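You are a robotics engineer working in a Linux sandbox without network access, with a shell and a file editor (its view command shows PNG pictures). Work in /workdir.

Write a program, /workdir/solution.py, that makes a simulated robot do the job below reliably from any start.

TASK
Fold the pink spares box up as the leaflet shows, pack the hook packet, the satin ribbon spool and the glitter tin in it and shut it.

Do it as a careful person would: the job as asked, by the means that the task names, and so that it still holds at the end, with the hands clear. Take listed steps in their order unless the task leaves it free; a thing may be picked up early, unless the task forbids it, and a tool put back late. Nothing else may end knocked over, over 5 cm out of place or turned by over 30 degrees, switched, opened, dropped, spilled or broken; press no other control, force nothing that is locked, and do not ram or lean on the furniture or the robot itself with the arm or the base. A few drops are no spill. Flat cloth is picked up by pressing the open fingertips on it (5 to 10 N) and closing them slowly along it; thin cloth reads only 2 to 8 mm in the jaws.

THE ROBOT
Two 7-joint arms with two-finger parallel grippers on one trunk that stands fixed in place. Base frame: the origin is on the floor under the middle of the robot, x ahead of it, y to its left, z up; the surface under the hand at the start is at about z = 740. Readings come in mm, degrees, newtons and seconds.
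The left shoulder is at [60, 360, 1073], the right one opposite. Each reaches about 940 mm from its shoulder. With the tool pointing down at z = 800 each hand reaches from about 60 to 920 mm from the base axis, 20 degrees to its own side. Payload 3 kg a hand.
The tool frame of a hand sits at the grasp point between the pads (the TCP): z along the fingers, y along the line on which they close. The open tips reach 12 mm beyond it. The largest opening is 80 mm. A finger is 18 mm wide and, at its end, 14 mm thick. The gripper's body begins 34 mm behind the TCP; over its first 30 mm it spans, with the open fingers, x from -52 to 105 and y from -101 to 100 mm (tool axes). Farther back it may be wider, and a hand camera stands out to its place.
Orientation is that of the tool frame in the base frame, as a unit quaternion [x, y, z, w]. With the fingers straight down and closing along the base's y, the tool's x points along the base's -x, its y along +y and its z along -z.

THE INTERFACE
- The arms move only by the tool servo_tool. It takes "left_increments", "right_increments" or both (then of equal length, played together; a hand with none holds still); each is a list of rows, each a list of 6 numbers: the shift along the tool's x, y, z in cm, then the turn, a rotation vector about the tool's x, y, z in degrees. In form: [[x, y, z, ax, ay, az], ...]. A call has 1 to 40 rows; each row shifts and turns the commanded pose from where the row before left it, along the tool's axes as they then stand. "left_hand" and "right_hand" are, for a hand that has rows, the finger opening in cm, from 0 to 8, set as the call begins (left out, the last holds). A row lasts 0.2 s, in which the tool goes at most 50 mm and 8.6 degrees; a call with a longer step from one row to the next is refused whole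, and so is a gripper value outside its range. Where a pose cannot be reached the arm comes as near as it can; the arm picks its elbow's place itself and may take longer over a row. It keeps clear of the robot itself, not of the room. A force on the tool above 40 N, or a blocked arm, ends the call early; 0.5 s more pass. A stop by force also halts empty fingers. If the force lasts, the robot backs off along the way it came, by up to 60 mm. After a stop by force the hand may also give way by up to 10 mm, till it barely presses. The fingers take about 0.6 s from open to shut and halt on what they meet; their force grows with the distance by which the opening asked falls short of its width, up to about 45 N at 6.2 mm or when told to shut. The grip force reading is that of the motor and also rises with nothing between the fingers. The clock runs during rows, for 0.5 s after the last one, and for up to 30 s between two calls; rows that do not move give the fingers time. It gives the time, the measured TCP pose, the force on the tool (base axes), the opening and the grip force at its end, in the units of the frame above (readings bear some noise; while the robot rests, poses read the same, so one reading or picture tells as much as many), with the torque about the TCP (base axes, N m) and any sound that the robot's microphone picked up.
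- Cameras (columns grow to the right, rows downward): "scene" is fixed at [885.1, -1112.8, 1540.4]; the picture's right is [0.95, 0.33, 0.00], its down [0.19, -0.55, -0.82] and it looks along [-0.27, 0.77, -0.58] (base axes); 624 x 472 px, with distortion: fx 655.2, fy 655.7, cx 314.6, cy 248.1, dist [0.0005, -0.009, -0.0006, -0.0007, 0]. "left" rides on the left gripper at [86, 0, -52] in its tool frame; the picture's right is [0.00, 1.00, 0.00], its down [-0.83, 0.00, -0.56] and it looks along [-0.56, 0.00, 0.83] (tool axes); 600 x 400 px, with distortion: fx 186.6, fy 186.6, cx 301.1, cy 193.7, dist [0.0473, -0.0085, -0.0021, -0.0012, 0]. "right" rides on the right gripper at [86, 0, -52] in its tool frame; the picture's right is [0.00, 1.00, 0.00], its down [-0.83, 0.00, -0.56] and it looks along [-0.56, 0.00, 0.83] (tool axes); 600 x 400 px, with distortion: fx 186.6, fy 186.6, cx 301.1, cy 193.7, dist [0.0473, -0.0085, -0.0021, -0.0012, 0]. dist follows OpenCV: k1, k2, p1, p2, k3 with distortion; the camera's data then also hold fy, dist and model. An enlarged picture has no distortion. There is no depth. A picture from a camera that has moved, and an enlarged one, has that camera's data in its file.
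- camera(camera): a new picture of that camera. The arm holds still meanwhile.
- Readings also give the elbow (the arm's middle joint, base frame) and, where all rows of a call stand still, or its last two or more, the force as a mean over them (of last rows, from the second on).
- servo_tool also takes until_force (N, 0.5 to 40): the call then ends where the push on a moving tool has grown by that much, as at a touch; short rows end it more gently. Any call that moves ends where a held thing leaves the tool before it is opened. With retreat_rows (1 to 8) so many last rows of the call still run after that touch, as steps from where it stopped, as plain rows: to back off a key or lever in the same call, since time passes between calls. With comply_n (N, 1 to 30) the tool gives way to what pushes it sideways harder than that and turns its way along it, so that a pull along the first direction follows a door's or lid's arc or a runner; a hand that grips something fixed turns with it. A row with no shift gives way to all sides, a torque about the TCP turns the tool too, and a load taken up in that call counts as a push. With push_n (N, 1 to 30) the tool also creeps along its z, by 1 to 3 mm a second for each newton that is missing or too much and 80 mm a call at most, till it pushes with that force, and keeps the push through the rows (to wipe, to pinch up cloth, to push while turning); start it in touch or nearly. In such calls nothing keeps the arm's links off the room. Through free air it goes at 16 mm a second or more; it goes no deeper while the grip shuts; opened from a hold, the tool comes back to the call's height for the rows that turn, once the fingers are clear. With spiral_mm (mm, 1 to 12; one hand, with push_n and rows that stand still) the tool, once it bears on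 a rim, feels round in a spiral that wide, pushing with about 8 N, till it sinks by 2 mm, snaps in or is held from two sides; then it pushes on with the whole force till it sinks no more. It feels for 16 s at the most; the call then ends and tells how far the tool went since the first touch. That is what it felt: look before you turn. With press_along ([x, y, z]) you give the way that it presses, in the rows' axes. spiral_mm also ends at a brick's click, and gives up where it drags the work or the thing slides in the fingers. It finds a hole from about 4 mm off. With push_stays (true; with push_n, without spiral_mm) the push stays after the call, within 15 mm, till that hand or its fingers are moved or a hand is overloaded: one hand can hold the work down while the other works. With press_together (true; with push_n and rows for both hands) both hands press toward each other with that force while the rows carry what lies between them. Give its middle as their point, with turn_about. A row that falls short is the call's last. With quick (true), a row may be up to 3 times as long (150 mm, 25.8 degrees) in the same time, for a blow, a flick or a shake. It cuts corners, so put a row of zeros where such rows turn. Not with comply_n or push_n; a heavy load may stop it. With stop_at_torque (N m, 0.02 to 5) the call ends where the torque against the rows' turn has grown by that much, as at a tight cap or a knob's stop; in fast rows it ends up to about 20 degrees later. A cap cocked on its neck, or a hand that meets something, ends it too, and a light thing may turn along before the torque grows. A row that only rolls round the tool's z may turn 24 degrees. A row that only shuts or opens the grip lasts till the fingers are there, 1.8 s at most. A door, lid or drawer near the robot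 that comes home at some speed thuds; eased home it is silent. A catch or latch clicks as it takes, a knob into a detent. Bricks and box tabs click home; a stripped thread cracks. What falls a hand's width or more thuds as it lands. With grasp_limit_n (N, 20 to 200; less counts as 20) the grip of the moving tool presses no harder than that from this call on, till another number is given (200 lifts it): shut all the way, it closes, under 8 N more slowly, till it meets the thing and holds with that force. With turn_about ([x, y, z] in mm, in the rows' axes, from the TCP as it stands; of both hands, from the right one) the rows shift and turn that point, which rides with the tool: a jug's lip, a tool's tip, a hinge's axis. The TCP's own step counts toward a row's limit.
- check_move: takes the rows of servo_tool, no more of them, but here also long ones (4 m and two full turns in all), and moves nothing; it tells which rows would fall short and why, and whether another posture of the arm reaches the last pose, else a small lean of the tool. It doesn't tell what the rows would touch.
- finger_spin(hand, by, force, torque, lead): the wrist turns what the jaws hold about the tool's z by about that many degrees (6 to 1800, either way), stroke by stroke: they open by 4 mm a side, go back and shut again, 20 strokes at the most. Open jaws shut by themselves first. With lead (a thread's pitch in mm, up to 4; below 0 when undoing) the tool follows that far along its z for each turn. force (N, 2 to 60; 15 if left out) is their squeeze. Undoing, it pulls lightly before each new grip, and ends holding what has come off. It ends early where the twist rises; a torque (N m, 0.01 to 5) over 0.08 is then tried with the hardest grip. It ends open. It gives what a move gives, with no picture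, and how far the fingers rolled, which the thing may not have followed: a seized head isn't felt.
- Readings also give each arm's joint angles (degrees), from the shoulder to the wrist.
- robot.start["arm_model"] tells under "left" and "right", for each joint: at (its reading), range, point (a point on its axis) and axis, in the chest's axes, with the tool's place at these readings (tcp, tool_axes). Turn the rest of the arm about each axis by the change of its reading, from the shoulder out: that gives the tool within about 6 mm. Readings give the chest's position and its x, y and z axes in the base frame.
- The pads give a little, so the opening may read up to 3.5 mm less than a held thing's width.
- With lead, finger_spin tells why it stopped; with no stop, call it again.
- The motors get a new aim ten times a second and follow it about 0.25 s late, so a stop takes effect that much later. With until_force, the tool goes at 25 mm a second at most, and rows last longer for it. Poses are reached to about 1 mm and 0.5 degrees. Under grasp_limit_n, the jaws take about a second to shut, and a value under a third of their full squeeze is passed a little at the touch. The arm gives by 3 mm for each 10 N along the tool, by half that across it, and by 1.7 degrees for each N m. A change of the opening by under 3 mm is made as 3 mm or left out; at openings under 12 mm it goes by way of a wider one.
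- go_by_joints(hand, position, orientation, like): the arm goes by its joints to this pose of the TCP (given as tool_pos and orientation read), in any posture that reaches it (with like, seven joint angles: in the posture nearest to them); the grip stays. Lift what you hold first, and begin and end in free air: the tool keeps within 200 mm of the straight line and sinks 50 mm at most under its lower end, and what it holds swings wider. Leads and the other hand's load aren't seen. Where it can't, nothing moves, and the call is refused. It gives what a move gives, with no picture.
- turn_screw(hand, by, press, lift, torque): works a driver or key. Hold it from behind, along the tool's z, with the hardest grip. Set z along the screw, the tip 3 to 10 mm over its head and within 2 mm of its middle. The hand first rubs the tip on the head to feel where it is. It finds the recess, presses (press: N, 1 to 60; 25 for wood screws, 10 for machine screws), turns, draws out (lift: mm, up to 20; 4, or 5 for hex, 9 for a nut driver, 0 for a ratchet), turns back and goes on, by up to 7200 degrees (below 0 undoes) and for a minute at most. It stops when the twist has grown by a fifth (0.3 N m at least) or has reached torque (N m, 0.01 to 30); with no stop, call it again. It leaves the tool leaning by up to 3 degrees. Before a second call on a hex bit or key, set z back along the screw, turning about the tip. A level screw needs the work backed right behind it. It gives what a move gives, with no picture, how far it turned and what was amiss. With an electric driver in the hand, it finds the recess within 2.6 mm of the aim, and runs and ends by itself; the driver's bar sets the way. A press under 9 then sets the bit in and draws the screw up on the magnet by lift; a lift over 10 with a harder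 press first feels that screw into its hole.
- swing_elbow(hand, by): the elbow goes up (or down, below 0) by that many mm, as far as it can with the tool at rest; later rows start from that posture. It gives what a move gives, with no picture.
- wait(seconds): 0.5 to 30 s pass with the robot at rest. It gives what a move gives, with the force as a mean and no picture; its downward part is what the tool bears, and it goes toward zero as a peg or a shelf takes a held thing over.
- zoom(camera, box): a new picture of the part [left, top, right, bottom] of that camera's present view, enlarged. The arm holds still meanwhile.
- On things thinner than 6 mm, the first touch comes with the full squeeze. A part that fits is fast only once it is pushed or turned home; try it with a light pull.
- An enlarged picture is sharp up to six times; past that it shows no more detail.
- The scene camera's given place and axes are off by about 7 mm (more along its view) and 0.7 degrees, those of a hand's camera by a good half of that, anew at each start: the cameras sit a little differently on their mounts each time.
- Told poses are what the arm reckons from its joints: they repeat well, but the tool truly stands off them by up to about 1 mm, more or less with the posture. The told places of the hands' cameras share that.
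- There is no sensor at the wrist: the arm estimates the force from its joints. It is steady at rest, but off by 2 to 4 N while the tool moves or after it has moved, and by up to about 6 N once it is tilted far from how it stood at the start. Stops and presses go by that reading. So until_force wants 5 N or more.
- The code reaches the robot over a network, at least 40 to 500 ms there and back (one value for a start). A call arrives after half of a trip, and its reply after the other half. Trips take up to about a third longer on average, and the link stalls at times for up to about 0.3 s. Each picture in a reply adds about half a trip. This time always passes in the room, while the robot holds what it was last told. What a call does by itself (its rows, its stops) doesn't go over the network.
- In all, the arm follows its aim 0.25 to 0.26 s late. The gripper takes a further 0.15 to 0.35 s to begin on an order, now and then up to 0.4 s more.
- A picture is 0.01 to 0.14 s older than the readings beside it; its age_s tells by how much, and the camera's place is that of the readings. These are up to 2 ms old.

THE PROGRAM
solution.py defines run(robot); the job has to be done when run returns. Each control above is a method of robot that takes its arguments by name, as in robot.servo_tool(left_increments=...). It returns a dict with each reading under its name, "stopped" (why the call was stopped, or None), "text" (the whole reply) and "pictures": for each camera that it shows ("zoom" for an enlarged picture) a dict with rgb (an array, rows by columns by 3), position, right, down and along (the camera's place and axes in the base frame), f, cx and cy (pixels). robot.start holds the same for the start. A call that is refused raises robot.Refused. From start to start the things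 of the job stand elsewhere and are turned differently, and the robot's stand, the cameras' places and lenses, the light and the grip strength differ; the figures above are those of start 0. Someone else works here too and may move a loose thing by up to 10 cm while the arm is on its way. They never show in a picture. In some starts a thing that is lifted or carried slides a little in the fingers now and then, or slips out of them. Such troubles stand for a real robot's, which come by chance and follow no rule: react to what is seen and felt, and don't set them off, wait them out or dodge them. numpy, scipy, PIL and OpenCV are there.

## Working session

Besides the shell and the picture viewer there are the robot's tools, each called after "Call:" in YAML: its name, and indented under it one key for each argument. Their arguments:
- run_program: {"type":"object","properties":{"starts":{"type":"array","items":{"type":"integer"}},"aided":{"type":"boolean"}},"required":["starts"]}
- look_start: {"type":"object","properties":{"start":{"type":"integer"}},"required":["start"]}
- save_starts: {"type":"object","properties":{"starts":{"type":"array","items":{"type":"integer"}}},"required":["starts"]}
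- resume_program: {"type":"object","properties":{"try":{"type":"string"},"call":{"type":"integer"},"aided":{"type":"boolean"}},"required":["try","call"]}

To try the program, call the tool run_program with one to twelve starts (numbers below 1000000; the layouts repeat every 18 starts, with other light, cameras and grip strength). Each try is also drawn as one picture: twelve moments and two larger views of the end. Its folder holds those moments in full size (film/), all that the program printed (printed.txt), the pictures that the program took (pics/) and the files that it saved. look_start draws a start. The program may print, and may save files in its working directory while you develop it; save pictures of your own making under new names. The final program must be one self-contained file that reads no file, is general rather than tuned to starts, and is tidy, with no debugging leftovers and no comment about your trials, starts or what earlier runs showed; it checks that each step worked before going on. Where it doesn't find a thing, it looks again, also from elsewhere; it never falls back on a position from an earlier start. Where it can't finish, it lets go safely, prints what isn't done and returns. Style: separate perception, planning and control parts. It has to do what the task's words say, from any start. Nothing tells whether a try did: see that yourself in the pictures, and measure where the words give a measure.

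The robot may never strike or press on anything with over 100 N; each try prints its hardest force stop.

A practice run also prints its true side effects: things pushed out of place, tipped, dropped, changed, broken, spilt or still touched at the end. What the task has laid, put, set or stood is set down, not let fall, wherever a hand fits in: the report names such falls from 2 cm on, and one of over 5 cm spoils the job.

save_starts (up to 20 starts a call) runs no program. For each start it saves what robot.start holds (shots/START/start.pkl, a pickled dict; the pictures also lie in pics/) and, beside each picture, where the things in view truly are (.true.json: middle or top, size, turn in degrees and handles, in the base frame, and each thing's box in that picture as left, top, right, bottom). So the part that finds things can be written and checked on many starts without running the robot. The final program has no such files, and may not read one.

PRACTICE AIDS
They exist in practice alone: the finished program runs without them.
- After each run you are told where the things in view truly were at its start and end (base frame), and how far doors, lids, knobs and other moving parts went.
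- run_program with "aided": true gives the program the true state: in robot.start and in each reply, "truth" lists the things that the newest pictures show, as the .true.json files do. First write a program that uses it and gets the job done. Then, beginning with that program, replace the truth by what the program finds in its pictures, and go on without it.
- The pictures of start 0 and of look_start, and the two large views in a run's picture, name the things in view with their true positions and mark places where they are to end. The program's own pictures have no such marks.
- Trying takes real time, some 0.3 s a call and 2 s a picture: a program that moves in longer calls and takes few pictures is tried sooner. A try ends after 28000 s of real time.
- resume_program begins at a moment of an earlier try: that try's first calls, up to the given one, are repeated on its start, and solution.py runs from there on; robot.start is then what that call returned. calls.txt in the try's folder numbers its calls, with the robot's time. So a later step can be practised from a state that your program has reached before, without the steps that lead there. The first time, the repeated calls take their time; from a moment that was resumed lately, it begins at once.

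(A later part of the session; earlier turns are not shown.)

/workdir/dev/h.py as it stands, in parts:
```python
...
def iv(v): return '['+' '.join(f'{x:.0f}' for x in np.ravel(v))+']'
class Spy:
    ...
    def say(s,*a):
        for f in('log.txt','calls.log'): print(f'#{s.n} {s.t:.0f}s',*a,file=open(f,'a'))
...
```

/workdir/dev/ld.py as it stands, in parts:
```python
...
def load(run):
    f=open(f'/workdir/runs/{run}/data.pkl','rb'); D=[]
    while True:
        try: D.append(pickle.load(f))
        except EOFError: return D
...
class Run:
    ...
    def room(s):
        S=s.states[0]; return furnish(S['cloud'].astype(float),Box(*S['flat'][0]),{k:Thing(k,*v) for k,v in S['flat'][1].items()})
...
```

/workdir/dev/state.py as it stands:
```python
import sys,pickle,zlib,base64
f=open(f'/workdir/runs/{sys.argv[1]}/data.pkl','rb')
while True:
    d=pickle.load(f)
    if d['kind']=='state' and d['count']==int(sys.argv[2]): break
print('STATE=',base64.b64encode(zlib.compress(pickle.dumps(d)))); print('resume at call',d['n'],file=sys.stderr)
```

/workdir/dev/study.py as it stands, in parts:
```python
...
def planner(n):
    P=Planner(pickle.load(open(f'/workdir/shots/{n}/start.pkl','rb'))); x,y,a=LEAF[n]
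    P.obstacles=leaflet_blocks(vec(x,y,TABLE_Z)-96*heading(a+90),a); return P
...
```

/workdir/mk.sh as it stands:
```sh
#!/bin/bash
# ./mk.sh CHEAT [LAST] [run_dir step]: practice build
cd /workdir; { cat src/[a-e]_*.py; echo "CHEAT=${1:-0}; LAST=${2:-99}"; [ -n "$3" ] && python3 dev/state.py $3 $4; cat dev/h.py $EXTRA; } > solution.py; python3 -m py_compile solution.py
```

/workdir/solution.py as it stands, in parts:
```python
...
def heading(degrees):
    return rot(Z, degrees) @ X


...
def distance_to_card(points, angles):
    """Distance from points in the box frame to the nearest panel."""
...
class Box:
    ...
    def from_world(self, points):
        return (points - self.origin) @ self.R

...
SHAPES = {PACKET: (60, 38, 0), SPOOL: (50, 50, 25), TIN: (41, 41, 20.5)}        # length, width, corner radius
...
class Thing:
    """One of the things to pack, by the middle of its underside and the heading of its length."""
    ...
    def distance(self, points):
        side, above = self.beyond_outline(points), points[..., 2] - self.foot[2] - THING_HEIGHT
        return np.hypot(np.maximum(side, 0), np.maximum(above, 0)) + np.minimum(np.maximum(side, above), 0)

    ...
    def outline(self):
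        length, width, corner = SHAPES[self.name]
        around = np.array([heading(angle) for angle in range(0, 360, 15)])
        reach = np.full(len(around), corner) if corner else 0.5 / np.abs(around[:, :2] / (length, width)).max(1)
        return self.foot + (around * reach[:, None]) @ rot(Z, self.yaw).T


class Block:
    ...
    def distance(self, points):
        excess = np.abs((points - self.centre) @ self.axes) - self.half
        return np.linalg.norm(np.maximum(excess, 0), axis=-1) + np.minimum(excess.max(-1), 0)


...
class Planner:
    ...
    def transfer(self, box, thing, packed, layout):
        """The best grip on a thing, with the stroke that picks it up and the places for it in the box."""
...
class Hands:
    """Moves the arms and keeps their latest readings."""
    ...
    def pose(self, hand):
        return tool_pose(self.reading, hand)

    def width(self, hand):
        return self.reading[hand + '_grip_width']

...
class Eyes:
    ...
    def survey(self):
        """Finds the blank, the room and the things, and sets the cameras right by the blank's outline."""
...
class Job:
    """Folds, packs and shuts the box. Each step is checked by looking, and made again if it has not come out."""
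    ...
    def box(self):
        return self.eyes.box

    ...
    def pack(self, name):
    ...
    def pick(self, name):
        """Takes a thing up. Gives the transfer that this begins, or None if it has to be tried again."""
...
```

```bash
cd /workdir && cat dev/h.py | cut -c1-260; cat dev/cut.py | cut -c1-200
```

```text
# ---- practice harness
import pickle, time, traceback, base64, zlib
np.set_printoptions(precision=1,suppress=True,linewidth=250)
NAMES={'left side':'side-','right side':'side+','left front ear':'front ear-','right front ear':'front ear+','left back ear':'back ear-','right back ear':'back ear+','front wall':'front','wall top':'top','inner wall':'inner','back wall':'back','lid':'lid','lid
def short(n): return n.replace('front ear','fe').replace('back ear','be').replace('side','s').replace('wing','w')
def iv(v): return '['+' '.join(f'{x:.0f}' for x in np.ravel(v))+']'
class Spy:
    def __init__(s,robot): s.r=robot; s.start=dict(robot.start); s.Refused=robot.Refused; s.T={}; s.fresh={}; s.n=0; s.t=0; s.take(robot.start); s.t0=time.time(); s.pics={}
    def take(s,r):
        tr=r.get('truth'); s.t=r.get('time',s.t)
        if tr:
            things=tr['things'] if isinstance(tr,dict) and 'things' in tr else tr
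            if isinstance(things,dict): things=[t for v in things.values() for t in (v['things'] if isinstance(v,dict) else v)]
            s.fresh={}
            for t in things:
                n=t['name'].replace('pink spares box ',''); s.T[NAMES.get(n,n)]=t; s.fresh[NAMES.get(n,n)]=t
    def angles(s): return {k:t['now'] for k,t in s.fresh.items() if 'now' in t}
    def ang(s): return ' '.join(f'{short(k)}={v:.0f}' for k,v in sorted(s.angles().items()) if abs(v)>1.5)
    def box(s,angles):
        if 'pink spares box' not in s.fresh: return None
        t=s.fresh['pink spares box']; b=Box(*t['centre'][:2],t['yaw'],{**angles,**s.angles()}); A=[];B=[]
        for n,(R,tt) in panel_frames(b.angles).items():
            if n in s.fresh and n in('side+','side-','front','back','lid','flap') and all(q in s.fresh for q in {'lid':['back'],'flap':['back','lid']}.get(n,[])): A.append((R@PANELS[n].hinge+tt)[:2]); B.append(s.fresh[n]['pivot'][:2])
        if len(A)>=2:
            A=np.array(A+[[0,0]]);B=np.array(B+[t['centre'][:2]]); a=A-A.mean(0); c=B-B.mean(0)
            yaw=np.degrees(np.arctan2((a[:,0]*c[:,1]-a[:,1]*c[:,0]).sum(),(a*c).sum())); o=B.mean(0)-rot(Z,yaw)[:2,:2]@A.mean(0); b=Box(*o,yaw,b.angles)
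        return b
    def __getattr__(s,name):
        f=getattr(s.r,name)
        def call(**k):
            s.n+=1
            try: r=f(**k)
            except s.Refused as e:
                s.say(name,'REFUSED',str(e)[:90]); raise
            s.take(r); s.text=r.get('text','')
            if name not in('camera','zoom','check_move'):
                h=k.get('hand') or ('left' if 'left_increments' in k else 'right'); bx=s.T.get('pink spares box',{})
                odd=((r['stopped'] or '').replace('the force on the tool passed its limit','F').split('(the readings')[0][:110]+' '.join(kk[:30]+':'+str(v)[:90] for kk,v in r.items() if 'out of reach' in kk or kk=='heard'))
                print(s.n,f"{r['time']:.0f}s",name[:2],h[0],len(k.get(h+'_increments',[])),iv(s.job.box.from_world(np.array(r[h+'_tool_pos'])) if s.job.box else r[h+'_tool_pos']),'F',iv(s.job.box.R.T@r[h+'_ft_force'] if s.job.box else 0),f"w{r[h+'_grip_width']
                if odd: s.say('!',h[0],odd)
            return r
        return call
    def say(s,*a):
        for f in('log.txt','calls.log'): print(f'#{s.n} {s.t:.0f}s',*a,file=open(f,'a'))
def plain(b): return None if b is None else (*b.origin[:2],b.yaw,dict(b.angles),b.origin[2])
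def keep(**k): pickle.dump(k,open('data.pkl','ab'))
def wrap(cls,name):
    def deco(f):
        old=getattr(cls,name); setattr(cls,name,lambda *a,**k:f(old,*a,**k))
    return deco
def run(robot):
    spy=Spy(robot); say=spy.say
    if 'STATE' in globals(): S=pickle.loads(zlib.decompress(base64.b64decode(STATE))); spy.start={**S['start'],**spy.start}; spy.n=S['n']
    job=spy.job=Job(spy); cloud=[]; keep(kind='start',start={k:v for k,v in spy.start.items() if k not in('pictures','truth')})
    @wrap(Eyes,'view')
    def _(old,E,hand):
        r=E.hands.note(spy.camera(camera=hand)); pic=r['pictures'][hand]; v=View(pic,E.hands.mounts[hand],E.planner.bulk(E.hands.reading)); v.n=spy.n; v.truth=spy.angles(); v.true=spy.box({})
        keep(kind='view',n=spy.n,hand=hand,pic={**pic,'rgb':cv2.imencode('.jpg',pic['rgb'],[cv2.IMWRITE_JPEG_QUALITY,98,cv2.IMWRITE_JPEG_SAMPLING_FACTOR,cv2.IMWRITE_JPEG_SAMPLING_FACTOR_444])[1]},reading={k:x for k,x in E.hands.reading.items() if k[:4] in('lef
        return v
    @wrap(Eyes,'track')
    def _(old,E,hands,creases={}):
        exp=E.box; th=dict(E.planner.room.things); views=old(E,hands,creases); [say('  thing moved',k[:4],iv(t.foot[:2]),iv(spy.T[k]['centre'])) for k,t in E.planner.room.things.items() if t is not th[k] and k in spy.T]; est=E.box; A={k:x for v in views for k,
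        keep(kind='track',views=[v.n for v in views],expected=plain(exp),creases=list(creases),span=creases,true=plain(tb),seen=A,mounts=E.hands.mounts,est=plain(est))
        off=est.apart(tb) if tb else 0; bad=[k for k in set(creases)|set(A) if k in A and abs(A[k]-est.angles.get(k,0))>7]
        if creases or off>3.5 or est.apart(exp)>5: say('  see',''.join(h[0] for h in hands),f'moved {est.apart(exp):.0f} off {off:.1f} sup {spy.fit.support:.2f}',*[f"{short(k)} {est.angles.get(k,0):.0f}/{A.get(k,np.nan):.0f}" for k in list(creases)[:3]+[k for 
        if CHEAT and tb: E.box=(est if off<3.5 else tb).changed(tb.angles)
        return views
    @wrap(Eyes,'believe')
    def _(old,E,fit): spy.fit=fit; return old(E,fit)
    @wrap(Eyes,'review')
    def _(old,E,creases=()):
        old(E,creases); tb=spy.box(E.box.angles); A=spy.angles(); say('  REVIEW',f'off {E.box.apart(tb) if tb else -1:.1f} sup {spy.fit.support:.2f}',*[f"{short(k)} {E.box.angles.get(k,0):.0f}/{A.get(k,np.nan):.0f}" for k in creases])
    @wrap(Eyes,'map_room')
    def _(old,E,sets,views):
        global furnish
        f=furnish
        def g(p,*a): cloud[:]=[p[np.unique(np.round(p/4),axis=0,return_index=True)[1]].astype(np.float32)]; return f(p,*a)
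        furnish=g; old(E,sets,views); furnish=f; tb=spy.box({})
        say('room',len(views),f'off {E.box.apart(tb) if tb else -1:.1f}',iv([*E.box.origin[:2],E.box.yaw]),*[k[0]+iv(t.foot[:2]-spy.T.get(k,{'centre':np.zeros(3)})['centre'][:2]) for k,t in E.planner.room.things.items()],len(E.planner.room.fixtures))
        pickle.dump(({k:v for k,v in spy.start.items() if k not in('pictures','truth')},cloud[0],plain(E.box)[:3],{k:(t.foot,t.yaw) for k,t in E.planner.room.things.items()}),open('world.pkl','wb'))
    @wrap(Eyes,'spot')
    def _(old,E,views,name,middle,*a):
        ok=old(E,views,name,middle,*a); t=E.planner.room.things.get(name); say('  spot',name[:4],ok,*([iv(t.foot[:2]),iv(spy.T[name]['centre']) if name in spy.T else ''] if ok else [])); keep(kind='spot',views=[v.n for v in views],name=name,middle=middle); ret
    @wrap(Eyes,'in_box')
    def _(old,E,views,packed,name):
        r=old(E,views,packed,name); t=r.get(name); say('  in box',name[:4],t and iv(t.foot[:2]),iv(E.box.from_world(np.array(spy.T[name]['centre'],float))) if name in spy.T else ''); keep(kind='in_box',views=[v.n for v in views],name=name,box=plain(E.box)); re
    @wrap(Hands,'can_follow')
    def _(old,H,c,b):
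        ok=old(H,c,b)
        if not ok: say('  CHECK',c.hand,f'cost {c.cost:.0f}',spy.text[:150])
        return ok
    @wrap(Job,'make')
    def _(old,J,stroke): say(stroke.what.upper()); return old(J,stroke)
    @wrap(Job,'follow')
    def _(old,J,c,out):
        h=J.hands.holding; ok=old(J,c,out); say(f'  {"ok" if ok else "FAILED"} {c.hand[0]} cost {c.cost:.0f}',*(['hold',iv(h.legs[0].keys[-1].p[:2]),iv(10*h.legs[0].keys[-1].R[:,0])] if h else [])); return ok
    @wrap(Hands,'travel')
    def _(old,H,hand,*a,**k):
        ok=old(H,hand,*a,**k)
        if not ok:
            P=H.planner; say('  NO WAY',hand,iv(P.clearance(hand,np.array([H.joints(hand),a[0]]),H.joints(other(hand)),a[1])),iv(H.joints(hand)),iv(a[0]),iv(H.joints(other(hand))))
        return ok
    @wrap(Planner,'better_place')
    def _(old,P,box,strain):
        t=time.time(); m=old(P,box,strain)
        if m or time.time()-t>15: say('MOVE',*([iv(m[0][:2]),m[1]] if m else ['none']),f'{time.time()-t:.0f}s')
        return m
    @wrap(Planner,'transfer')
    def _(old,P,*a):
        r=old(P,*a); spy.transfer=r; return r
    @wrap(Job,'pick')
    def _(old,J,name):
        say('PICK',name); r=old(J,name); say('  ',r and (r.pick.hand,tuple(r.grip)),f'cost {spy.transfer.cost:.0f}',r and J.hands.width(r.pick.hand)); return r
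    count=[0]
    def step(old,J,what):
        count[0]+=1
        if 'STATE' in globals() and count[0]<S['count']: return
        if count[0]>LAST: raise Unfinished('practice stop')
        H=J.hands; h=H.holding
        keep(kind='state',n=spy.n,count=count[0],start={k:v for k,v in spy.start.items() if k not in('pictures','truth')},mounts=J.hands.mounts,box=plain(J.box),cloud=cloud[0],flat=spy.flat,things={k:(t.foot,t.yaw) for k,t in J.planner.room.things.items()},pac
        print(f'#{spy.n} step {count[0]} real {time.time()-spy.t0:.0f}',file=open('calls.log','a')); return old(J,what)
    wrap(Job,'do')(step); wrap(Job,'pack')(step)
    @wrap(Eyes,'survey')
    def _(old,E):
        if 'STATE' not in globals():
            ok=old(E); spy.flat=(plain(E.box),{k:(t.foot,t.yaw) for k,t in E.planner.room.things.items()}) if ok else None; return ok
        J=job; E.hands.mounts={k:np.append(m,[0,0])[:8] for k,m in S['mounts'].items()}; E.box=Box(*S['box']); cloud[:]=[S['cloud']]; spy.flat=S['flat']; T=lambda d:{k:Thing(k,*v) for k,v in d.items()}
        J.planner.room=furnish(S['cloud'].astype(float),Box(*S['flat'][0]),T(S['flat'][1])); J.planner.room.things=T(S['things']); J.packed=T(S['packed']); J.layout=S['layout']; J.hands.aim=S['aim']; J.hands.reading={**S['reading'],**J.hands.reading}
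        if S['holding']: J.hands.holding=Choice(0,S['holding'],[Leg([Key(np.zeros(3),np.eye(3),{})],0,{'hold':20})],J.hands.joints(S['holding'])[None]); J.hands.let_go(J.box)
        return True
    try: job.run(); say('DONE',spy.ang())
    except (Unfinished,robot.Refused) as e: say('UNFINISHED',e); print('unfinished',e)
    except Exception: say('CRASH',traceback.format_exc()[-900:])
    job.withdraw(); say('end real',round(time.time()-spy.t0))

# ---- practice only: cuts the first buckle stroke short
_follow=Hands.follow; CUT={}
def follow(H,hand,box,legs):
    if not CUT and len(legs)==8 and np.linalg.norm(legs[3].options.get('push',0))>27:
        CUT['k']=k=int(abs(box.origin[0])*10)%5
        _follow(H,hand,box,legs[:5] if k<2 else legs[:6] if k<4 else legs[:6]+[Leg(legs[6].keys[:4])]); H.robot.say('  CUT',k); return False
    return _follow(H,hand,box,legs)
Hands.follow=follow
def _run(J):
    J.eyes.survey(); J.do(front_step()[:1])
Job.run=_run
```

```bash
cd /workdir && cat > dev/miss.py <<'EOF'

# ---- practice only: the thing is not where the last look put it; packing on the flat blank. Layout 16 runs whole, logging the carried thing.
_reach=Job.reach; _jrun=Job.run; _servo=Hands.servo; _put=Job.put; _back=Job.put_back; MISS={}
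def reach(J,name,choice):
    ok=_reach(J,name,choice)
    if ok and not MISS.get('whole') and MISS.get(name,0)<2 and len(choice.legs)==4 and 'until_force' in choice.legs[1].options:
        MISS[name]=MISS.get(name,0)+1; t=J.planner.room.things[name]
        for _ in range(50):
            d=MISS['rng'].uniform(12,70)*heading(MISS['rng'].uniform(0,360)); u=Thing(name,t.foot+d,t.yaw+MISS['rng'].uniform(-30,30)); o=u.outline()+5*Z
            if J.planner.room.distance(o,name).min()>15 and distance_to_card(J.box.from_world(o),J.box.angles).min()>10:
                J.planner.room.things[name]=u; J.hands.robot.say('  MISS tool',iv(d@J.hands.aim[choice.hand][1]),f'turn {u.yaw-t.yaw:.0f}'); break
    return ok
def servo(H,hand,*a,**k):
    ok=_servo(H,hand,*a,**k); n=MISS.get('carry')
    if n and n in H.robot.fresh:
        p,R=H.pose(hand); print('   carried',n[:4],iv((np.array(H.robot.fresh[n]['centre'])-p)@R),f'w{H.width(hand):.1f} f{H.reading[hand+"_finger_force"]:.0f}',file=open('calls.log','a'))
    return ok
def put(J,name,transfer):
    MISS['carry']=name; J.hands.servo(transfer.pick.hand,[]) 
    try: return _put(J,name,transfer)
    finally: MISS['carry']=None
def back(J,pick,box): J.hands.robot.say('  PUT BACK',f'w{J.hands.width(pick.hand):.0f}'); return _back(J,pick,box)
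def jrun(J):
    c=J.hands.robot.T['pink spares box']['centre']; MISS['whole']=abs(c[0]-641)<3 and abs(c[1]+160)<3
    if MISS['whole']: return _jrun(J)
    J.eyes.survey(); MISS['rng']=np.random.default_rng(int(abs(J.box.origin[0])*100))
    for name in SHAPES: J.pack(name)
Job.reach=reach; Job.run=jrun; Hands.servo=servo; Job.put=put; Job.put_back=back
EOF
EXTRA=dev/miss.py ./mk.sh 0; grep -c . solution.py; python3 - <<'EOF'
import json,glob
for n in (16,):
    for f in glob.glob(f'/workdir/shots/{n}/**/*.true.json',recursive=True):
        d=json.load(open(f)); t=d['things'] if isinstance(d,dict) else d
        print(f,[x['centre'] for x in t if x['name']=='pink spares box'])
EOF
```

```text
1884
/workdir/shots/16/pics/000_scene.true.json [[641.0, -159.0, 741.0]]
/workdir/shots/16/pics/000_right.true.json [[641.0, -159.0, 741.0]]
/workdir/shots/16/pics/000_left.true.json [[641.0, -159.0, 741.0]]
```

Call:
run_program:
  starts: [124,142,54,56,58,61,63,65]
  aided: true

```text
start 124: the program ran to its end; ended at 1169 s after 570 calls; force stops 1, the hardest at 40 N; side effects: none; picture: runs/077_start124/film.png
truly, at the start (base frame, mm): pink spares box middle [641.0, -160.0, 741.0], turned 38.0 degrees; hook packet middle [920.0, -186.0, 749.0], turned -121.0 degrees; pink spares box inside top [640.0, -158.0, 743.0], turned 38.0 degrees; satin ribbon spool middle [776.0, -9.0, 749.0], turned -44.0 degrees; glitter tin middle [826.0, -74.0, 749.0], turned 60.0 degrees; pink spares box lid flap middle [478.0, 45.0, 741.0], turned to -0.0 degrees (shut 90.0, open 0.0); pink spares box left front ear middle [610.0, -302.0, 741.0], turned to -0.0 degrees (shut 90.0, open 0.0); pink spares box right lid wing middle [607.0, 46.0, 741.0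], turned to 0.0 degrees (shut 90.0, open 0.0); pink spares box lid middle [529.0, -19.0, 741.0], turned to -0.0 degrees (shut 90.0, open 0.0); pink spares box left side middle [553.0, -229.0, 741.0], turned to -0.0 degrees (shut 90.0, open 0.0); pink spares box right back ear middle [671.0, -18.0, 741.0], turned to 0.0 degrees (shut 90.0, open 0.0); pink spares box inner wall middle [734.0, -277.0, 741.0], turned to -0.0 degrees (shut 90.0, open 0.0); pink spares box wall top middle [716.0, -255.0, 741.0], turned to -0.0 degrees (shut 90.0, open 0.0); pink spares box front wall middle [698.0, -232.0, 741.0], turned to -0.0 degrees (shut 90.0, open 0.0); pink spares box left lid wing middle [448.0, -80.0, 741.0], turned to 0.0 degrees (shut 90.0, open 0.0); pink spares box back wall middle [583.0, -87.0, 741.0], turned to -0.0 degrees (shut 90.0, open 0.0)
truly, at the end (base frame, mm): pink spares box inside top [622.0, -153.0, 743.0], turned 16.0 degrees; pink spares box left lid wing middle [542.0, -173.0, 773.0], turned to 88.8 degrees (shut 90.0, open 0.0); pink spares box left side middle [539.0, -178.0, 767.0], turned to 89.4 degrees (shut 90.0, open 0.0); pink spares box wall top middle [640.0, -216.0, 793.0], turned to 86.8 degrees (shut 90.0, open 0.0); pink spares box lid middle [621.0, -148.0, 792.0], turned to 92.9 degrees (shut 90.0, open 0.0); pink spares box lid flap middle [638.0, -208.0, 771.0], turned to 86.8 degrees (shut 90.0, open 0.0); pink spares box front wall middle [641.0, -219.0, 767.0], turned to 89.4 degrees (shut 90.0, open 0.0); pink spares box inner wall middle [639.0, -212.0, 768.0], turned to 92.3 degrees (shut 90.0, open 0.0); pink spares box left back ear middle [550.0, -109.0, 767.0], turned to 89.4 degrees (shut 90.0, open 0.0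); pink spares box back wall middle [605.0, -90.0, 767.0], turned to 87.5 degrees (shut 90.0, open 0.0)
truly, parts that move: pink spares box lid flap turns from 90 (shut) to 0 (open) degrees: -0 at the start, -0 to 100.9 on the way, 86.8 at the end; pink spares box left front ear turns from 90 (shut) to 0 (open) degrees: -0 at the start, -57.1 to 147.8 on the way, 89.6 at the end; pink spares box right lid wing turns from 90 (shut) to 0 (open) degrees: 0 at the start, 0 to 156.5 on the way, 89.9 at the end; pink spares box lid turns from 90 (shut) to 0 (open) degrees: -0 at the start, -0.1 to 92.9 on the way, 92.9 at the end; pink spares box left side turns from 90 (shut) to 0 (open) degrees: -0 at the start, -0 to 156.2 on the way, 89.4 at the end; pink spares box right back ear turns from 90 (shut) to 0 (open) degrees: 0 at the start, -53.5 to 141.6 on the way, 89.5 at the end; pink spares box inner wall turns from 90 (shut) to 0 (open) degrees: -0 at the start, -0 to 135 on the way, 92.3 at the end; pink spares box wall top turns from 90 (shut) to 0 (open) degrees: -0 at the start, -0 to 91.9 on the way, 86.8 at the end

start 142: the program ran to its end; ended at 1127 s after 549 calls; force stops 2, the hardest at 40 N; side effects: none; picture: runs/077_start142/film.png
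truly, at the start (base frame, mm): pink spares box middle [641.0, -160.0, 741.0], turned 38.0 degrees; hook packet middle [920.0, -186.0, 749.0], turned -121.0 degrees; pink spares box inside top [640.0, -158.0, 743.0], turned 38.0 degrees; satin ribbon spool middle [776.0, -9.0, 749.0], turned -44.0 degrees; glitter tin middle [826.0, -74.0, 749.0], turned 60.0 degrees; pink spares box left front ear middle [610.0, -302.0, 741.0], turned to -0.0 degrees (shut 90.0, open 0.0); pink spares box left side middle [553.0, -229.0, 741.0], turned to -0.0 degrees (shut 90.0, open 0.0); pink spares box wall top middle [716.0, -255.0, 741.0], turned to -0.0 degrees (shut 90.0, open 0.0); pink spares box front wall middle [698.0, -232.0, 741.0], turned to -0.0 degrees (shut 90.0, open 0.0); pink spares box inner wall middle [734.0, -277.0, 741.0], turned to -0.0 degrees (shut 90.0, open 0.0); pink spares box right lid wing middle [607.0, 46.0, 741.0], turned to 0.0 degrees (shut 90.0, open 0.0); pink spares box lid flap middle [478.0, 45.0, 741.0], turned to -0.0 degrees (shut 90.0, open 0.0); pink spares box lid middle [529.0, -19.0, 741.0], turned to -0.0 degrees (shut 90.0, open 0.0); pink spares box left back ear middle [496.0, -157.0, 741.0], turned to 0.0 degrees (shut 90.0, open 0.0); pink spares box right back ear middle [671.0, -18.0, 741.0], turned to 0.0 degrees (shut 90.0, open 0.0); orange reel cap middle [806.0, -474.0, 749.0], turned 45.0 degrees
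truly, at the end (base frame, mm): pink spares box inside top [625.0, -151.0, 743.0], turned 18.0 degrees; pink spares box left lid wing middle [546.0, -175.0, 773.0], turned to 88.7 degrees (shut 90.0, open 0.0); pink spares box left side middle [543.0, -180.0, 767.0], turned to 89.4 degrees (shut 90.0, open 0.0); pink spares box wall top middle [645.0, -213.0, 793.0], turned to 87.3 degrees (shut 90.0, open 0.0); pink spares box lid middle [623.0, -146.0, 792.0], turned to 92.7 degrees (shut 90.0, open 0.0); pink spares box lid flap middle [643.0, -205.0, 771.0], turned to 87.0 degrees (shut 90.0, open 0.0); pink spares box left back ear middle [550.0, -111.0, 767.0], turned to 89.4 degrees (shut 90.0, open 0.0); pink spares box front wall middle [646.0, -217.0, 767.0], turned to 89.4 degrees (shut 90.0, open 0.0); pink spares box inner wall middle [644.0, -210.0, 768.0], turned to 91.9 degrees (shut 90.0, open 0.0); pink spares box back wall middle [604.0, -89.0, 767.0], turned to 87.5 degrees (shut 90.0, open 0.0)
truly, parts that move: pink spares box left front ear turns from 90 (shut) to 0 (open) degrees: -0 at the start, -57.9 to 147.4 on the way, 89.6 at the end; pink spares box left side turns from 90 (shut) to 0 (open) degrees: -0 at the start, -0.1 to 156.3 on the way, 89.4 at the end; pink spares box wall top turns from 90 (shut) to 0 (open) degrees: -0 at the start, -0 to 92.4 on the way, 87.3 at the end; pink spares box front wall turns from 90 (shut) to 0 (open) degrees: -0 at the start, -0.2 to 90.5 on the way, 89.4 at the end; pink spares box inner wall turns from 90 (shut) to 0 (open) degrees: -0 at the start, -0 to 138.9 on the way, 91.9 at the end; pink spares box right lid wing turns from 90 (shut) to 0 (open) degrees: 0 at the start, 0 to 153.9 on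 the way, 89.1 at the end; pink spares box lid flap turns from 90 (shut) to 0 (open) degrees: -0 at the start, -0 to 103.2 on the way, 87 at the end; pink spares box lid turns from 90 (shut) to 0 (open) degrees: -0 at the start, -0.1 to 92.7 on the way, 92.7 at the end

start 54: the program ran to its end; ended at 307 s after 165 calls; force stops 0; side effects: none; picture: runs/077_start54/film.png
truly, at the start (base frame, mm): pink spares box middle [589.0, -237.0, 741.0], turned 27.0 degrees; hook packet middle [780.0, -160.0, 749.0], turned -41.0 degrees; pink spares box inside top [588.0, -236.0, 743.0], turned 27.0 degrees; satin ribbon spool middle [588.0, 87.0, 749.0], turned -36.0 degrees; glitter tin middle [691.0, -58.0, 749.0], turned -53.0 degrees; pink spares box left side middle [489.0, -288.0, 741.0], turned to -0.0 degrees (shut 90.0, open 0.0); pink spares box left back ear middle [448.0, -206.0, 741.0], turned to 0.0 degrees (shut 90.0, open 0.0); pink spares box left front ear middle [530.0, -370.0, 741.0], turned to -0.0 degrees (shut 90.0, open 0.0); pink spares box lid flap middle [471.0, -4.0, 741.0], turned to 0.0 degrees (shut 90.0, open 0.0); pink spares box left lid wing middle [417.0, -120.0, 741.0], turned to 0.0 degrees (shut 90.0, open 0.0); pink spares box back wall middle [547.0, -155.0, 741.0], turned to -0.0 degrees (shut 90.0, open 0.0); pink spares box lid middle [508.0, -77.0, 741.0], turned to -0.0 degrees (shut 90.0, open 0.0); pink spares box right lid wing middle [597.0, -29.0, 741.0], turned to 0.0 degrees (shut 90.0, open 0.0); pink spares box front wall middle [630.0, -320.0, 741.0], turned to -0.0 degrees (shut 90.0, open 0.0); pink spares box wall top middle [643.0, -346.0, 741.0], turned to -0.0 degrees (shut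 90.0, open 0.0); box leaflet middle [763.0, 119.0, 873.0], turned -43.0 degrees
truly, at the end (base frame, mm): pink spares box middle [589.0, -237.0, 741.0], turned 27.0 degrees; hook packet middle [563.0, -214.0, 752.0], turned -153.0 degrees; pink spares box inside top [588.0, -236.0, 743.0], turned 27.0 degrees; satin ribbon spool middle [584.0, -260.0, 752.0], turned -140.0 degrees; glitter tin middle [632.0, -214.0, 752.0], turned -52.0 degrees; pink spares box left side middle [489.0, -288.0, 742.0], turned to 0.0 degrees (shut 90.0, open 0.0); pink spares box left back ear middle [448.0, -206.0, 742.0], turned to 0.0 degrees (shut 90.0, open 0.0); pink spares box left front ear middle [531.0, -370.0, 742.0], turned to -0.0 degrees (shut 90.0, open 0.0); pink spares box back wall middle [548.0, -155.0, 741.0], turned to 0.0 degrees (shut 90.0, open 0.0); pink spares box left lid wing middle [417.0, -120.0, 741.0], turned to 0.0 degrees (shut 90.0, open 0.0); pink spares box front wall middle [630.0, -320.0, 741.0], turned to -0.0 degrees (shut 90.0, open 0.0); pink spares box wall top middle [643.0, -346.0, 741.0], turned to -0.0 degrees (shut 90.0, open 0.0); pink spares box inner wall middle [656.0, -371.0, 741.0], turned to -0.0 degrees (shut 90.0, open 0.0); pink spares box lid middle [508.0, -77.0, 741.0], turned to -0.0 degrees (shut 90.0, open 0.0); pink spares box right side middle [689.0, -187.0, 742.0], turned to 0.0 degrees (shut 90.0, open 0.0); pink spares box lid flap middle [471.0, -4.0, 741.0], turned to -0.0 degrees (shut 90.0, open 0.0)
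truly, parts that move: pink spares box left side turns from 90 (shut) to 0 (open) degrees: -0 at the start, -0 to -0 on the way, 0 at the end; pink spares box left back ear turns from 90 (shut) to 0 (open) degrees: 0 at the start, 0 to 0 on the way, 0 at the end; pink spares box left front ear turns from 90 (shut) to 0 (open) degrees: -0 at the start, -0 to -0 on the way, -0 at the end; pink spares box lid flap turns from 90 (shut) to 0 (open) degrees: 0 at the start, 0 to 0 on the way, -0 at the end; pink spares box left lid wing turns from 90 (shut) to 0 (open) degrees: 0 at the start, 0 to 0 on the way, 0 at the end; pink spares box back wall turns from 90 (shut) to 0 (open) degrees: -0 at the start, -0 to -0 on the way, 0 at the end; pink spares box lid turns from 90 (shut) to 0 (open) degrees: -0 at the start, -0 to -0 on the way, -0 at the end; pink spares box right lid wing turns from 90 (shut) to 0 (open) degrees: 0 at the start, 0 to 0 on the way, 0 at the end

start 56: the program ran to its end; ended at 143 s after 58 calls; force stops 0; side effects: none; picture: runs/077_start56/film.png
truly, at the start (base frame, mm): pink spares box middle [530.0, -121.0, 741.0], turned -152.0 degrees; hook packet middle [796.0, -201.0, 749.0], turned -86.0 degrees; pink spares box inside top [531.0, -122.0, 743.0], turned -152.0 degrees; satin ribbon spool middle [617.0, 54.0, 749.0], turned -31.0 degrees; glitter tin middle [904.0, -161.0, 749.0], turned -31.0 degrees; box leaflet middle [795.0, 101.0, 873.0], turned -45.0 degrees; pink spares box right lid wing middle [525.0, -329.0, 741.0], turned to 0.0 degrees (shut 90.0, open 0.0); pink spares box right back ear middle [474.0, -254.0, 741.0], turned to 0.0 degrees (shut 90.0, open 0.0); pink spares box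 left front ear middle [587.0, 13.0, 741.0], turned to -0.0 degrees (shut 90.0, open 0.0); pink spares box lid middle [613.0, -279.0, 741.0], turned to -0.0 degrees (shut 90.0, open 0.0); pink spares box back wall middle [573.0, -202.0, 741.0], turned to -0.0 degrees (shut 90.0, open 0.0); pink spares box right side middle [431.0, -172.0, 741.0], turned to -0.0 degrees (shut 90.0, open 0.0); pink spares box lid flap middle [651.0, -353.0, 741.0], turned to 0.0 degrees (shut 90.0, open 0.0); pink spares box left side middle [630.0, -69.0, 741.0], turned to -0.0 degrees (shut 90.0, open 0.0); pink spares box inner wall middle [461.0, 12.0, 741.0], turned to -0.0 degrees (shut 90.0, open 0.0); pink spares box wall top middle [474.0, -13.0, 741.0], turned to -0.0 degrees (shut 90.0, open 0.0)
truly, at the end (base frame, mm): pink spares box middle [530.0, -121.0, 741.0], turned -152.0 degrees; hook packet middle [796.0, -201.0, 749.0], turned -86.0 degrees; pink spares box inside top [531.0, -122.0, 743.0], turned -152.0 degrees; satin ribbon spool middle [617.0, 54.0, 749.0], turned -31.0 degrees; glitter tin middle [904.0, -161.0, 749.0], turned -31.0 degrees; pink spares box right back ear middle [474.0, -254.0, 741.0], turned to 0.0 degrees (shut 90.0, open 0.0); pink spares box right lid wing middle [525.0, -329.0, 741.0], turned to 0.0 degrees (shut 90.0, open 0.0); pink spares box right side middle [431.0, -172.0, 741.0], turned to -0.0 degrees (shut 90.0, open 0.0); pink spares box back wall middle [573.0, -202.0, 741.0], turned to -0.0 degrees (shut 90.0, open 0.0); pink spares box lid middle [613.0, -279.0, 741.0], turned to -0.0 degrees (shut 90.0, open 0.0); pink spares box lid flap middle [651.0, -353.0, 741.0], turned to 0.0 degrees (shut 90.0, open 0.0); pink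 spares box right front ear middle [388.0, -90.0, 741.0], turned to -0.0 degrees (shut 90.0, open 0.0); pink spares box front wall middle [488.0, -39.0, 741.0], turned to -0.0 degrees (shut 90.0, open 0.0); pink spares box left lid wing middle [704.0, -235.0, 741.0], turned to 0.0 degrees (shut 90.0, open 0.0); pink spares box left back ear middle [672.0, -150.0, 741.0], turned to 0.0 degrees (shut 90.0, open 0.0); orange reel cap middle [700.0, -439.0, 749.0], turned 45.0 degrees
truly, parts that move: pink spares box right lid wing turns from 90 (shut) to 0 (open) degrees: 0 at the start, 0 to 0 on the way, 0 at the end; pink spares box right back ear turns from 90 (shut) to 0 (open) degrees: 0 at the start, 0 to 0 on the way, 0 at the end; pink spares box left front ear turns from 90 (shut) to 0 (open) degrees: -0 at the start, -0 to -0 on the way, -0 at the end; pink spares box lid turns from 90 (shut) to 0 (open) degrees: -0 at the start, -0 to -0 on the way, -0 at the end; pink spares box back wall turns from 90 (shut) to 0 (open) degrees: -0 at the start, -0 to -0 on the way, -0 at the end; pink spares box right side turns from 90 (shut) to 0 (open) degrees: -0 at the start, -0 to -0 on the way, -0 at the end; pink spares box lid flap turns from 90 (shut) to 0 (open) degrees: 0 at the start, 0 to 0 on the way, 0 at the end; pink spares box left side turns from 90 (shut) to 0 (open) degrees: -0 at the start, -0 to -0 on the way, -0 at the end

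start 58: the program ran to its end; ended at 337 s after 176 calls; force stops 0; side effects: none; picture: runs/077_start58/film.png
truly, at the start (base frame, mm): pink spares box middle [534.0, -218.0, 741.0], turned 30.0 degrees; hook packet middle [748.0, -220.0, 749.0], turned -76.0 degrees; pink spares box inside top [533.0, -217.0, 743.0], turned 30.0 degrees; satin ribbon spool middle [588.0, -6.0, 749.0], turned 125.0 degrees; glitter tin middle [697.0, -106.0, 749.0], turned -21.0 degrees; box leaflet middle [795.0, 31.0, 873.0], turned -45.0 degrees; pink spares box left front ear middle [484.0, -355.0, 741.0], turned to -0.0 degrees (shut 90.0, open 0.0); pink spares box right back ear middle [584.0, -82.0, 741.0], turned to 0.0 degrees (shut 90.0, open 0.0); pink spares box right lid wing middle [529.0, -10.0, 741.0], turned to 0.0 degrees (shut 90.0, open 0.0); pink spares box wall top middle [595.0, -323.0, 741.0], turned to -0.0 degrees (shut 90.0, open 0.0); pink spares box inner wall middle [609.0, -347.0, 741.0], turned to -0.0 degrees (shut 90.0, open 0.0); pink spares box left side middle [437.0, -275.0, 741.0], turned to -0.0 degrees (shut 90.0, open 0.0); pink spares box front wall middle [580.0, -298.0, 741.0], turned to -0.0 degrees (shut 90.0, open 0.0); pink spares box right side middle [631.0, -162.0, 741.0], turned to -0.0 degrees (shut 90.0, open 0.0); pink spares box left back ear middle [391.0, -195.0, 741.0], turned to 0.0 degrees (shut 90.0, open 0.0); pink spares box lid middle [444.0, -63.0, 741.0], turned to -0.0 degrees (shut 90.0, open 0.0)
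truly, at the end (base frame, mm): pink spares box middle [534.0, -218.0, 741.0], turned 30.0 degrees; hook packet middle [507.0, -198.0, 752.0], turned -150.0 degrees; pink spares box inside top [533.0, -217.0, 743.0], turned 30.0 degrees; satin ribbon spool middle [531.0, -244.0, 752.0], turned 55.0 degrees; glitter tin middle [576.0, -193.0, 752.0], turned -33.0 degrees; pink spares box left side middle [437.0, -275.0, 742.0], turned to 0.0 degrees (shut 90.0, open 0.0); pink spares box left front ear middle [484.0, -355.0, 742.0], turned to -0.0 degrees (shut 90.0, open 0.0); pink spares box left back ear middle [391.0, -195.0, 742.0], turned to 0.0 degrees (shut 90.0, open 0.0); pink spares box front wall middle [580.0, -298.0, 741.0], turned to -0.0 degrees (shut 90.0, open 0.0); pink spares box wall top middle [595.0, -323.0, 741.0], turned to -0.0 degrees (shut 90.0, open 0.0); pink spares box inner wall middle [609.0, -347.0, 742.0], turned to -0.0 degrees (shut 90.0, open 0.0); pink spares box back wall middle [487.0, -138.0, 741.0], turned to 0.0 degrees (shut 90.0, open 0.0); pink spares box left lid wing middle [355.0, -112.0, 741.0], turned to 0.0 degrees (shut 90.0, open 0.0); pink spares box right side middle [631.0, -162.0, 742.0], turned to 0.0 degrees (shut 90.0, open 0.0); pink spares box lid middle [444.0, -63.0, 741.0], turned to -0.0 degrees (shut 90.0, open 0.0); pink spares box right front ear middle [677.0, -242.0, 742.0], turned to -0.0 degrees (shut 90.0, open 0.0)
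truly, parts that move: pink spares box left front ear turns from 90 (shut) to 0 (open) degrees: -0 at the start, -0 to -0 on the way, -0 at the end; pink spares box right back ear turns from 90 (shut) to 0 (open) degrees: 0 at the start, 0 to 0 on the way, 0 at the end; pink spares box right lid wing turns from 90 (shut) to 0 (open) degrees: 0 at the start, 0 to 0 on the way, 0 at the end; pink spares box wall top turns from 90 (shut) to 0 (open) degrees: -0 at the start, -0 to -0 on the way, -0 at the end; pink spares box inner wall turns from 90 (shut) to 0 (open) degrees: -0 at the start, -0 to -0 on the way, -0 at the end; pink spares box left side turns from 90 (shut) to 0 (open) degrees: -0 at the start, -0 to -0 on the way, 0 at the end; pink spares box front wall turns from 90 (shut) to 0 (open) degrees: -0 at the start, -0 to -0 on the way, -0 at the end; pink spares box right side turns from 90 (shut) to 0 (open) degrees: -0 at the start, -0 to -0 on the way, 0 at the end

start 61: the program ran to its end; ended at 99 s after 48 calls; force stops 0; side effects: none; picture: runs/077_start61/film.png
truly, at the start (base frame, mm): pink spares box middle [673.0, -58.0, 741.0], turned 69.0 degrees; hook packet middle [886.0, -188.0, 749.0], turned -133.0 degrees; pink spares box inside top [671.0, -58.0, 743.0], turned 69.0 degrees; satin ribbon spool middle [686.0, 176.0, 749.0], turned 22.0 degrees; glitter tin middle [856.0, 55.0, 749.0], turned -77.0 degrees; pink spares box left back ear middle [547.0, -130.0, 741.0], turned to 0.0 degrees (shut 90.0, open 0.0); pink spares box left lid wing middle [467.0, -87.0, 741.0], turned to 0.0 degrees (shut 90.0, open 0.0); pink spares box right lid wing middle [539.0, 102.0, 741.0], turned to 0.0 degrees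 (shut 90.0, open 0.0); pink spares box right back ear middle [628.0, 79.0, 741.0], turned to 0.0 degrees (shut 90.0, open 0.0); pink spares box left side middle [633.0, -163.0, 741.0], turned to -0.0 degrees (shut 90.0, open 0.0); pink spares box back wall middle [587.0, -25.0, 741.0], turned to -0.0 degrees (shut 90.0, open 0.0); pink spares box right side middle [714.0, 46.0, 741.0], turned to -0.0 degrees (shut 90.0, open 0.0); pink spares box lid middle [506.0, 6.0, 741.0], turned to 0.0 degrees (shut 90.0, open 0.0); pink spares box left front ear middle [719.0, -196.0, 741.0], turned to -0.0 degrees (shut 90.0, open 0.0); pink spares box lid flap middle [429.0, 36.0, 741.0], turned to 0.0 degrees (shut 90.0, open 0.0); pink spares box front wall middle [759.0, -92.0, 741.0], turned to -0.0 degrees (shut 90.0, open 0.0)
truly, at the end (base frame, mm): pink spares box middle [673.0, -58.0, 741.0], turned 69.0 degrees; hook packet middle [886.0, -188.0, 749.0], turned -133.0 degrees; pink spares box inside top [671.0, -58.0, 743.0], turned 69.0 degrees; satin ribbon spool middle [686.0, 176.0, 749.0], turned 22.0 degrees; glitter tin middle [856.0, 55.0, 749.0], turned -77.0 degrees; pink spares box left back ear middle [547.0, -130.0, 741.0], turned to 0.0 degrees (shut 90.0, open 0.0); pink spares box left lid wing middle [467.0, -87.0, 741.0], turned to 0.0 degrees (shut 90.0, open 0.0); pink spares box right lid wing middle [539.0, 102.0, 741.0], turned to 0.0 degrees (shut 90.0, open 0.0); pink spares box left side middle [633.0, -163.0, 741.0], turned to -0.0 degrees (shut 90.0, open 0.0); pink spares box lid flap middle [429.0, 36.0, 741.0], turned to 0.0 degrees (shut 90.0, open 0.0)
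truly, parts that move: pink spares box left back ear turns from 90 (shut) to 0 (open) degrees: 0 at the start, 0 to 0 on the way, 0 at the end; pink spares box left lid wing turns from 90 (shut) to 0 (open) degrees: 0 at the start, 0 to 0 on the way, 0 at the end; pink spares box right lid wing turns from 90 (shut) to 0 (open) degrees: 0 at the start, 0 to 0 on the way, 0 at the end; pink spares box right back ear turns from 90 (shut) to 0 (open) degrees: 0 at the start, 0 to 0 on the way, 0 at the end; pink spares box left side turns from 90 (shut) to 0 (open) degrees: -0 at the start, -0 to -0 on the way, -0 at the end; pink spares box back wall turns from 90 (shut) to 0 (open) degrees: -0 at the start, -0 to -0 on the way, -0 at the end; pink spares box right side turns from 90 (shut) to 0 (open) degrees: -0 at the start, -0 to -0 on the way, -0 at the end; pink spares box lid turns from 90 (shut) to 0 (open) degrees: 0 at the start, 0 to 0 on the way, 0 at the end

start 63: the program ran to its end; ended at 358 s after 162 calls; force stops 0; side effects: none; picture: runs/077_start63/film.png
truly, at the start (base frame, mm): pink spares box middle [591.0, -152.0, 741.0], turned 17.0 degrees; hook packet middle [757.0, -5.0, 749.0], turned -58.0 degrees; pink spares box inside top [590.0, -151.0, 743.0], turned 17.0 degrees; satin ribbon spool middle [854.0, -123.0, 749.0], turned 97.0 degrees; glitter tin middle [707.0, 52.0, 749.0], turned 39.0 degrees; pink spares box lid flap middle [513.0, 97.0, 741.0], turned to -0.0 degrees (shut 90.0, open 0.0); pink spares box lid middle [538.0, 19.0, 741.0], turned to -0.0 degrees (shut 90.0, open 0.0); pink spares box right lid wing middle [633.0, 52.0, 741.0], turned to 0.0 degrees (shut 90.0, open 0.0); pink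 spares box left lid wing middle [440.0, -8.0, 741.0], turned to 0.0 degrees (shut 90.0, open 0.0); pink spares box back wall middle [563.0, -64.0, 741.0], turned to -0.0 degrees (shut 90.0, open 0.0); pink spares box right back ear middle [670.0, -32.0, 741.0], turned to 0.0 degrees (shut 90.0, open 0.0); pink spares box left back ear middle [457.0, -98.0, 741.0], turned to 0.0 degrees (shut 90.0, open 0.0); pink spares box left front ear middle [511.0, -274.0, 741.0], turned to -0.0 degrees (shut 90.0, open 0.0); pink spares box inner wall middle [635.0, -295.0, 741.0], turned to -0.0 degrees (shut 90.0, open 0.0); pink spares box wall top middle [627.0, -268.0, 741.0], turned to -0.0 degrees (shut 90.0, open 0.0); pink spares box front wall middle [618.0, -241.0, 741.0], turned to -0.0 degrees (shut 90.0, open 0.0)
truly, at the end (base frame, mm): pink spares box middle [591.0, -152.0, 741.0], turned 17.0 degrees; hook packet middle [568.0, -123.0, 752.0], turned -161.0 degrees; pink spares box inside top [590.0, -151.0, 743.0], turned 17.0 degrees; satin ribbon spool middle [587.0, -194.0, 752.0], turned -170.0 degrees; glitter tin middle [636.0, -136.0, 752.0], turned 16.0 degrees; pink spares box left front ear middle [511.0, -274.0, 742.0], turned to -0.0 degrees (shut 90.0, open 0.0); pink spares box left side middle [484.0, -186.0, 741.0], turned to 0.0 degrees (shut 90.0, open 0.0); pink spares box front wall middle [618.0, -241.0, 742.0], turned to 0.0 degrees (shut 90.0, open 0.0); pink spares box wall top middle [627.0, -268.0, 742.0], turned to -0.0 degrees (shut 90.0, open 0.0); pink spares box inner wall middle [635.0, -295.0, 742.0], turned to -0.0 degrees (shut 90.0, open 0.0); pink spares box left back ear middle [457.0, -98.0, 741.0], turned to 0.0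 degrees (shut 90.0, open 0.0); pink spares box lid flap middle [513.0, 97.0, 742.0], turned to -0.0 degrees (shut 90.0, open 0.0); pink spares box back wall middle [563.0, -64.0, 741.0], turned to 0.0 degrees (shut 90.0, open 0.0)
truly, parts that move: pink spares box lid flap turns from 90 (shut) to 0 (open) degrees: -0 at the start, -0 to -0 on the way, -0 at the end; pink spares box lid turns from 90 (shut) to 0 (open) degrees: -0 at the start, -0 to -0 on the way, -0 at the end; pink spares box right lid wing turns from 90 (shut) to 0 (open) degrees: 0 at the start, 0 to 0 on the way, 0 at the end; pink spares box left lid wing turns from 90 (shut) to 0 (open) degrees: 0 at the start, 0 to 0 on the way, 0 at the end; pink spares box back wall turns from 90 (shut) to 0 (open) degrees: -0 at the start, -0 to -0 on the way, 0 at the end; pink spares box right back ear turns from 90 (shut) to 0 (open) degrees: 0 at the start, 0 to 0 on the way, 0 at the end; pink spares box left back ear turns from 90 (shut) to 0 (open) degrees: 0 at the start, 0 to 0 on the way, 0 at the end; pink spares box left front ear turns from 90 (shut) to 0 (open) degrees: -0 at the start, -0 to -0 on the way, -0 at the end

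start 65: the program ran to its end; ended at 327 s after 156 calls; force stops 0; side effects: none; picture: runs/077_start65/film.png
truly, at the start (base frame, mm): pink spares box middle [656.0, -163.0, 741.0], turned 38.0 degrees; hook packet middle [830.0, -40.0, 749.0], turned 38.0 degrees; pink spares box inside top [655.0, -162.0, 743.0], turned 38.0 degrees; satin ribbon spool middle [747.0, 46.0, 749.0], turned 81.0 degrees; glitter tin middle [901.0, -94.0, 749.0], turned -113.0 degrees; pink spares box left side middle [568.0, -233.0, 741.0], turned to -0.0 degrees (shut 90.0, open 0.0); pink spares box left front ear middle [626.0, -305.0, 741.0], turned to -0.0 degrees (shut 90.0, open 0.0); box leaflet middle [865.0, 172.0, 873.0], turned -45.0 degrees; pink spares box left back ear middle [511.0, -161.0, 741.0], turned to 0.0 degrees (shut 90.0, open 0.0); pink spares box right lid wing middle [622.0, 43.0, 741.0], turned to 0.0 degrees (shut 90.0, open 0.0); pink spares box front wall middle [713.0, -235.0, 741.0], turned to -0.0 degrees (shut 90.0, open 0.0); pink spares box wall top middle [731.0, -258.0, 741.0], turned to -0.0 degrees (shut 90.0, open 0.0); pink spares box inner wall middle [749.0, -280.0, 741.0], turned to -0.0 degrees (shut 90.0, open 0.0); pink spares box back wall middle [599.0, -91.0, 741.0], turned to -0.0 degrees (shut 90.0, open 0.0); pink spares box lid flap middle [493.0, 42.0, 741.0], turned to 0.0 degrees (shut 90.0, open 0.0); pink spares box left lid wing middle [464.0, -83.0, 741.0], turned to 0.0 degrees (shut 90.0, open 0.0)
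truly, at the end (base frame, mm): pink spares box middle [656.0, -163.0, 741.0], turned 38.0 degrees; hook packet middle [688.0, -139.0, 752.0], turned 38.0 degrees; pink spares box inside top [655.0, -162.0, 743.0], turned 38.0 degrees; satin ribbon spool middle [621.0, -153.0, 752.0], turned 5.0 degrees; glitter tin middle [653.0, -200.0, 752.0], turned 179.0 degrees; pink spares box left side middle [568.0, -233.0, 741.0], turned to 0.0 degrees (shut 90.0, open 0.0); pink spares box left back ear middle [511.0, -161.0, 741.0], turned to 0.0 degrees (shut 90.0, open 0.0); pink spares box left front ear middle [626.0, -305.0, 741.0], turned to -0.0 degrees (shut 90.0, open 0.0); pink spares box left lid wing middle [464.0, -83.0, 741.0], turned to 0.0 degrees (shut 90.0, open 0.0); pink spares box lid flap middle [493.0, 42.0, 741.0], turned to -0.0 degrees (shut 90.0, open 0.0); pink spares box back wall middle [599.0, -91.0, 741.0], turned to 0.0 degrees (shut 90.0, open 0.0); pink spares box front wall middle [713.0, -235.0, 741.0], turned to -0.0 degrees (shut 90.0, open 0.0)
truly, parts that move: pink spares box left side turns from 90 (shut) to 0 (open) degrees: -0 at the start, -0 to -0 on the way, 0 at the end; pink spares box left front ear turns from 90 (shut) to 0 (open) degrees: -0 at the start, -0 to -0 on the way, -0 at the end; pink spares box left back ear turns from 90 (shut) to 0 (open) degrees: 0 at the start, 0 to 0 on the way, 0 at the end; pink spares box right lid wing turns from 90 (shut) to 0 (open) degrees: 0 at the start, 0 to 0 on the way, 0 at the end; pink spares box front wall turns from 90 (shut) to 0 (open) degrees: -0 at the start, -0 to -0 on the way, -0 at the end; pink spares box wall top turns from 90 (shut) to 0 (open) degrees: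 -0 at the start, -0 to -0 on the way, -0 at the end; pink spares box inner wall turns from 90 (shut) to 0 (open) degrees: -0 at the start, -0 to -0 on the way, -0 at the end; pink spares box back wall turns from 90 (shut) to 0 (open) degrees: -0 at the start, -0 to -0 on the way, 0 at the end
```

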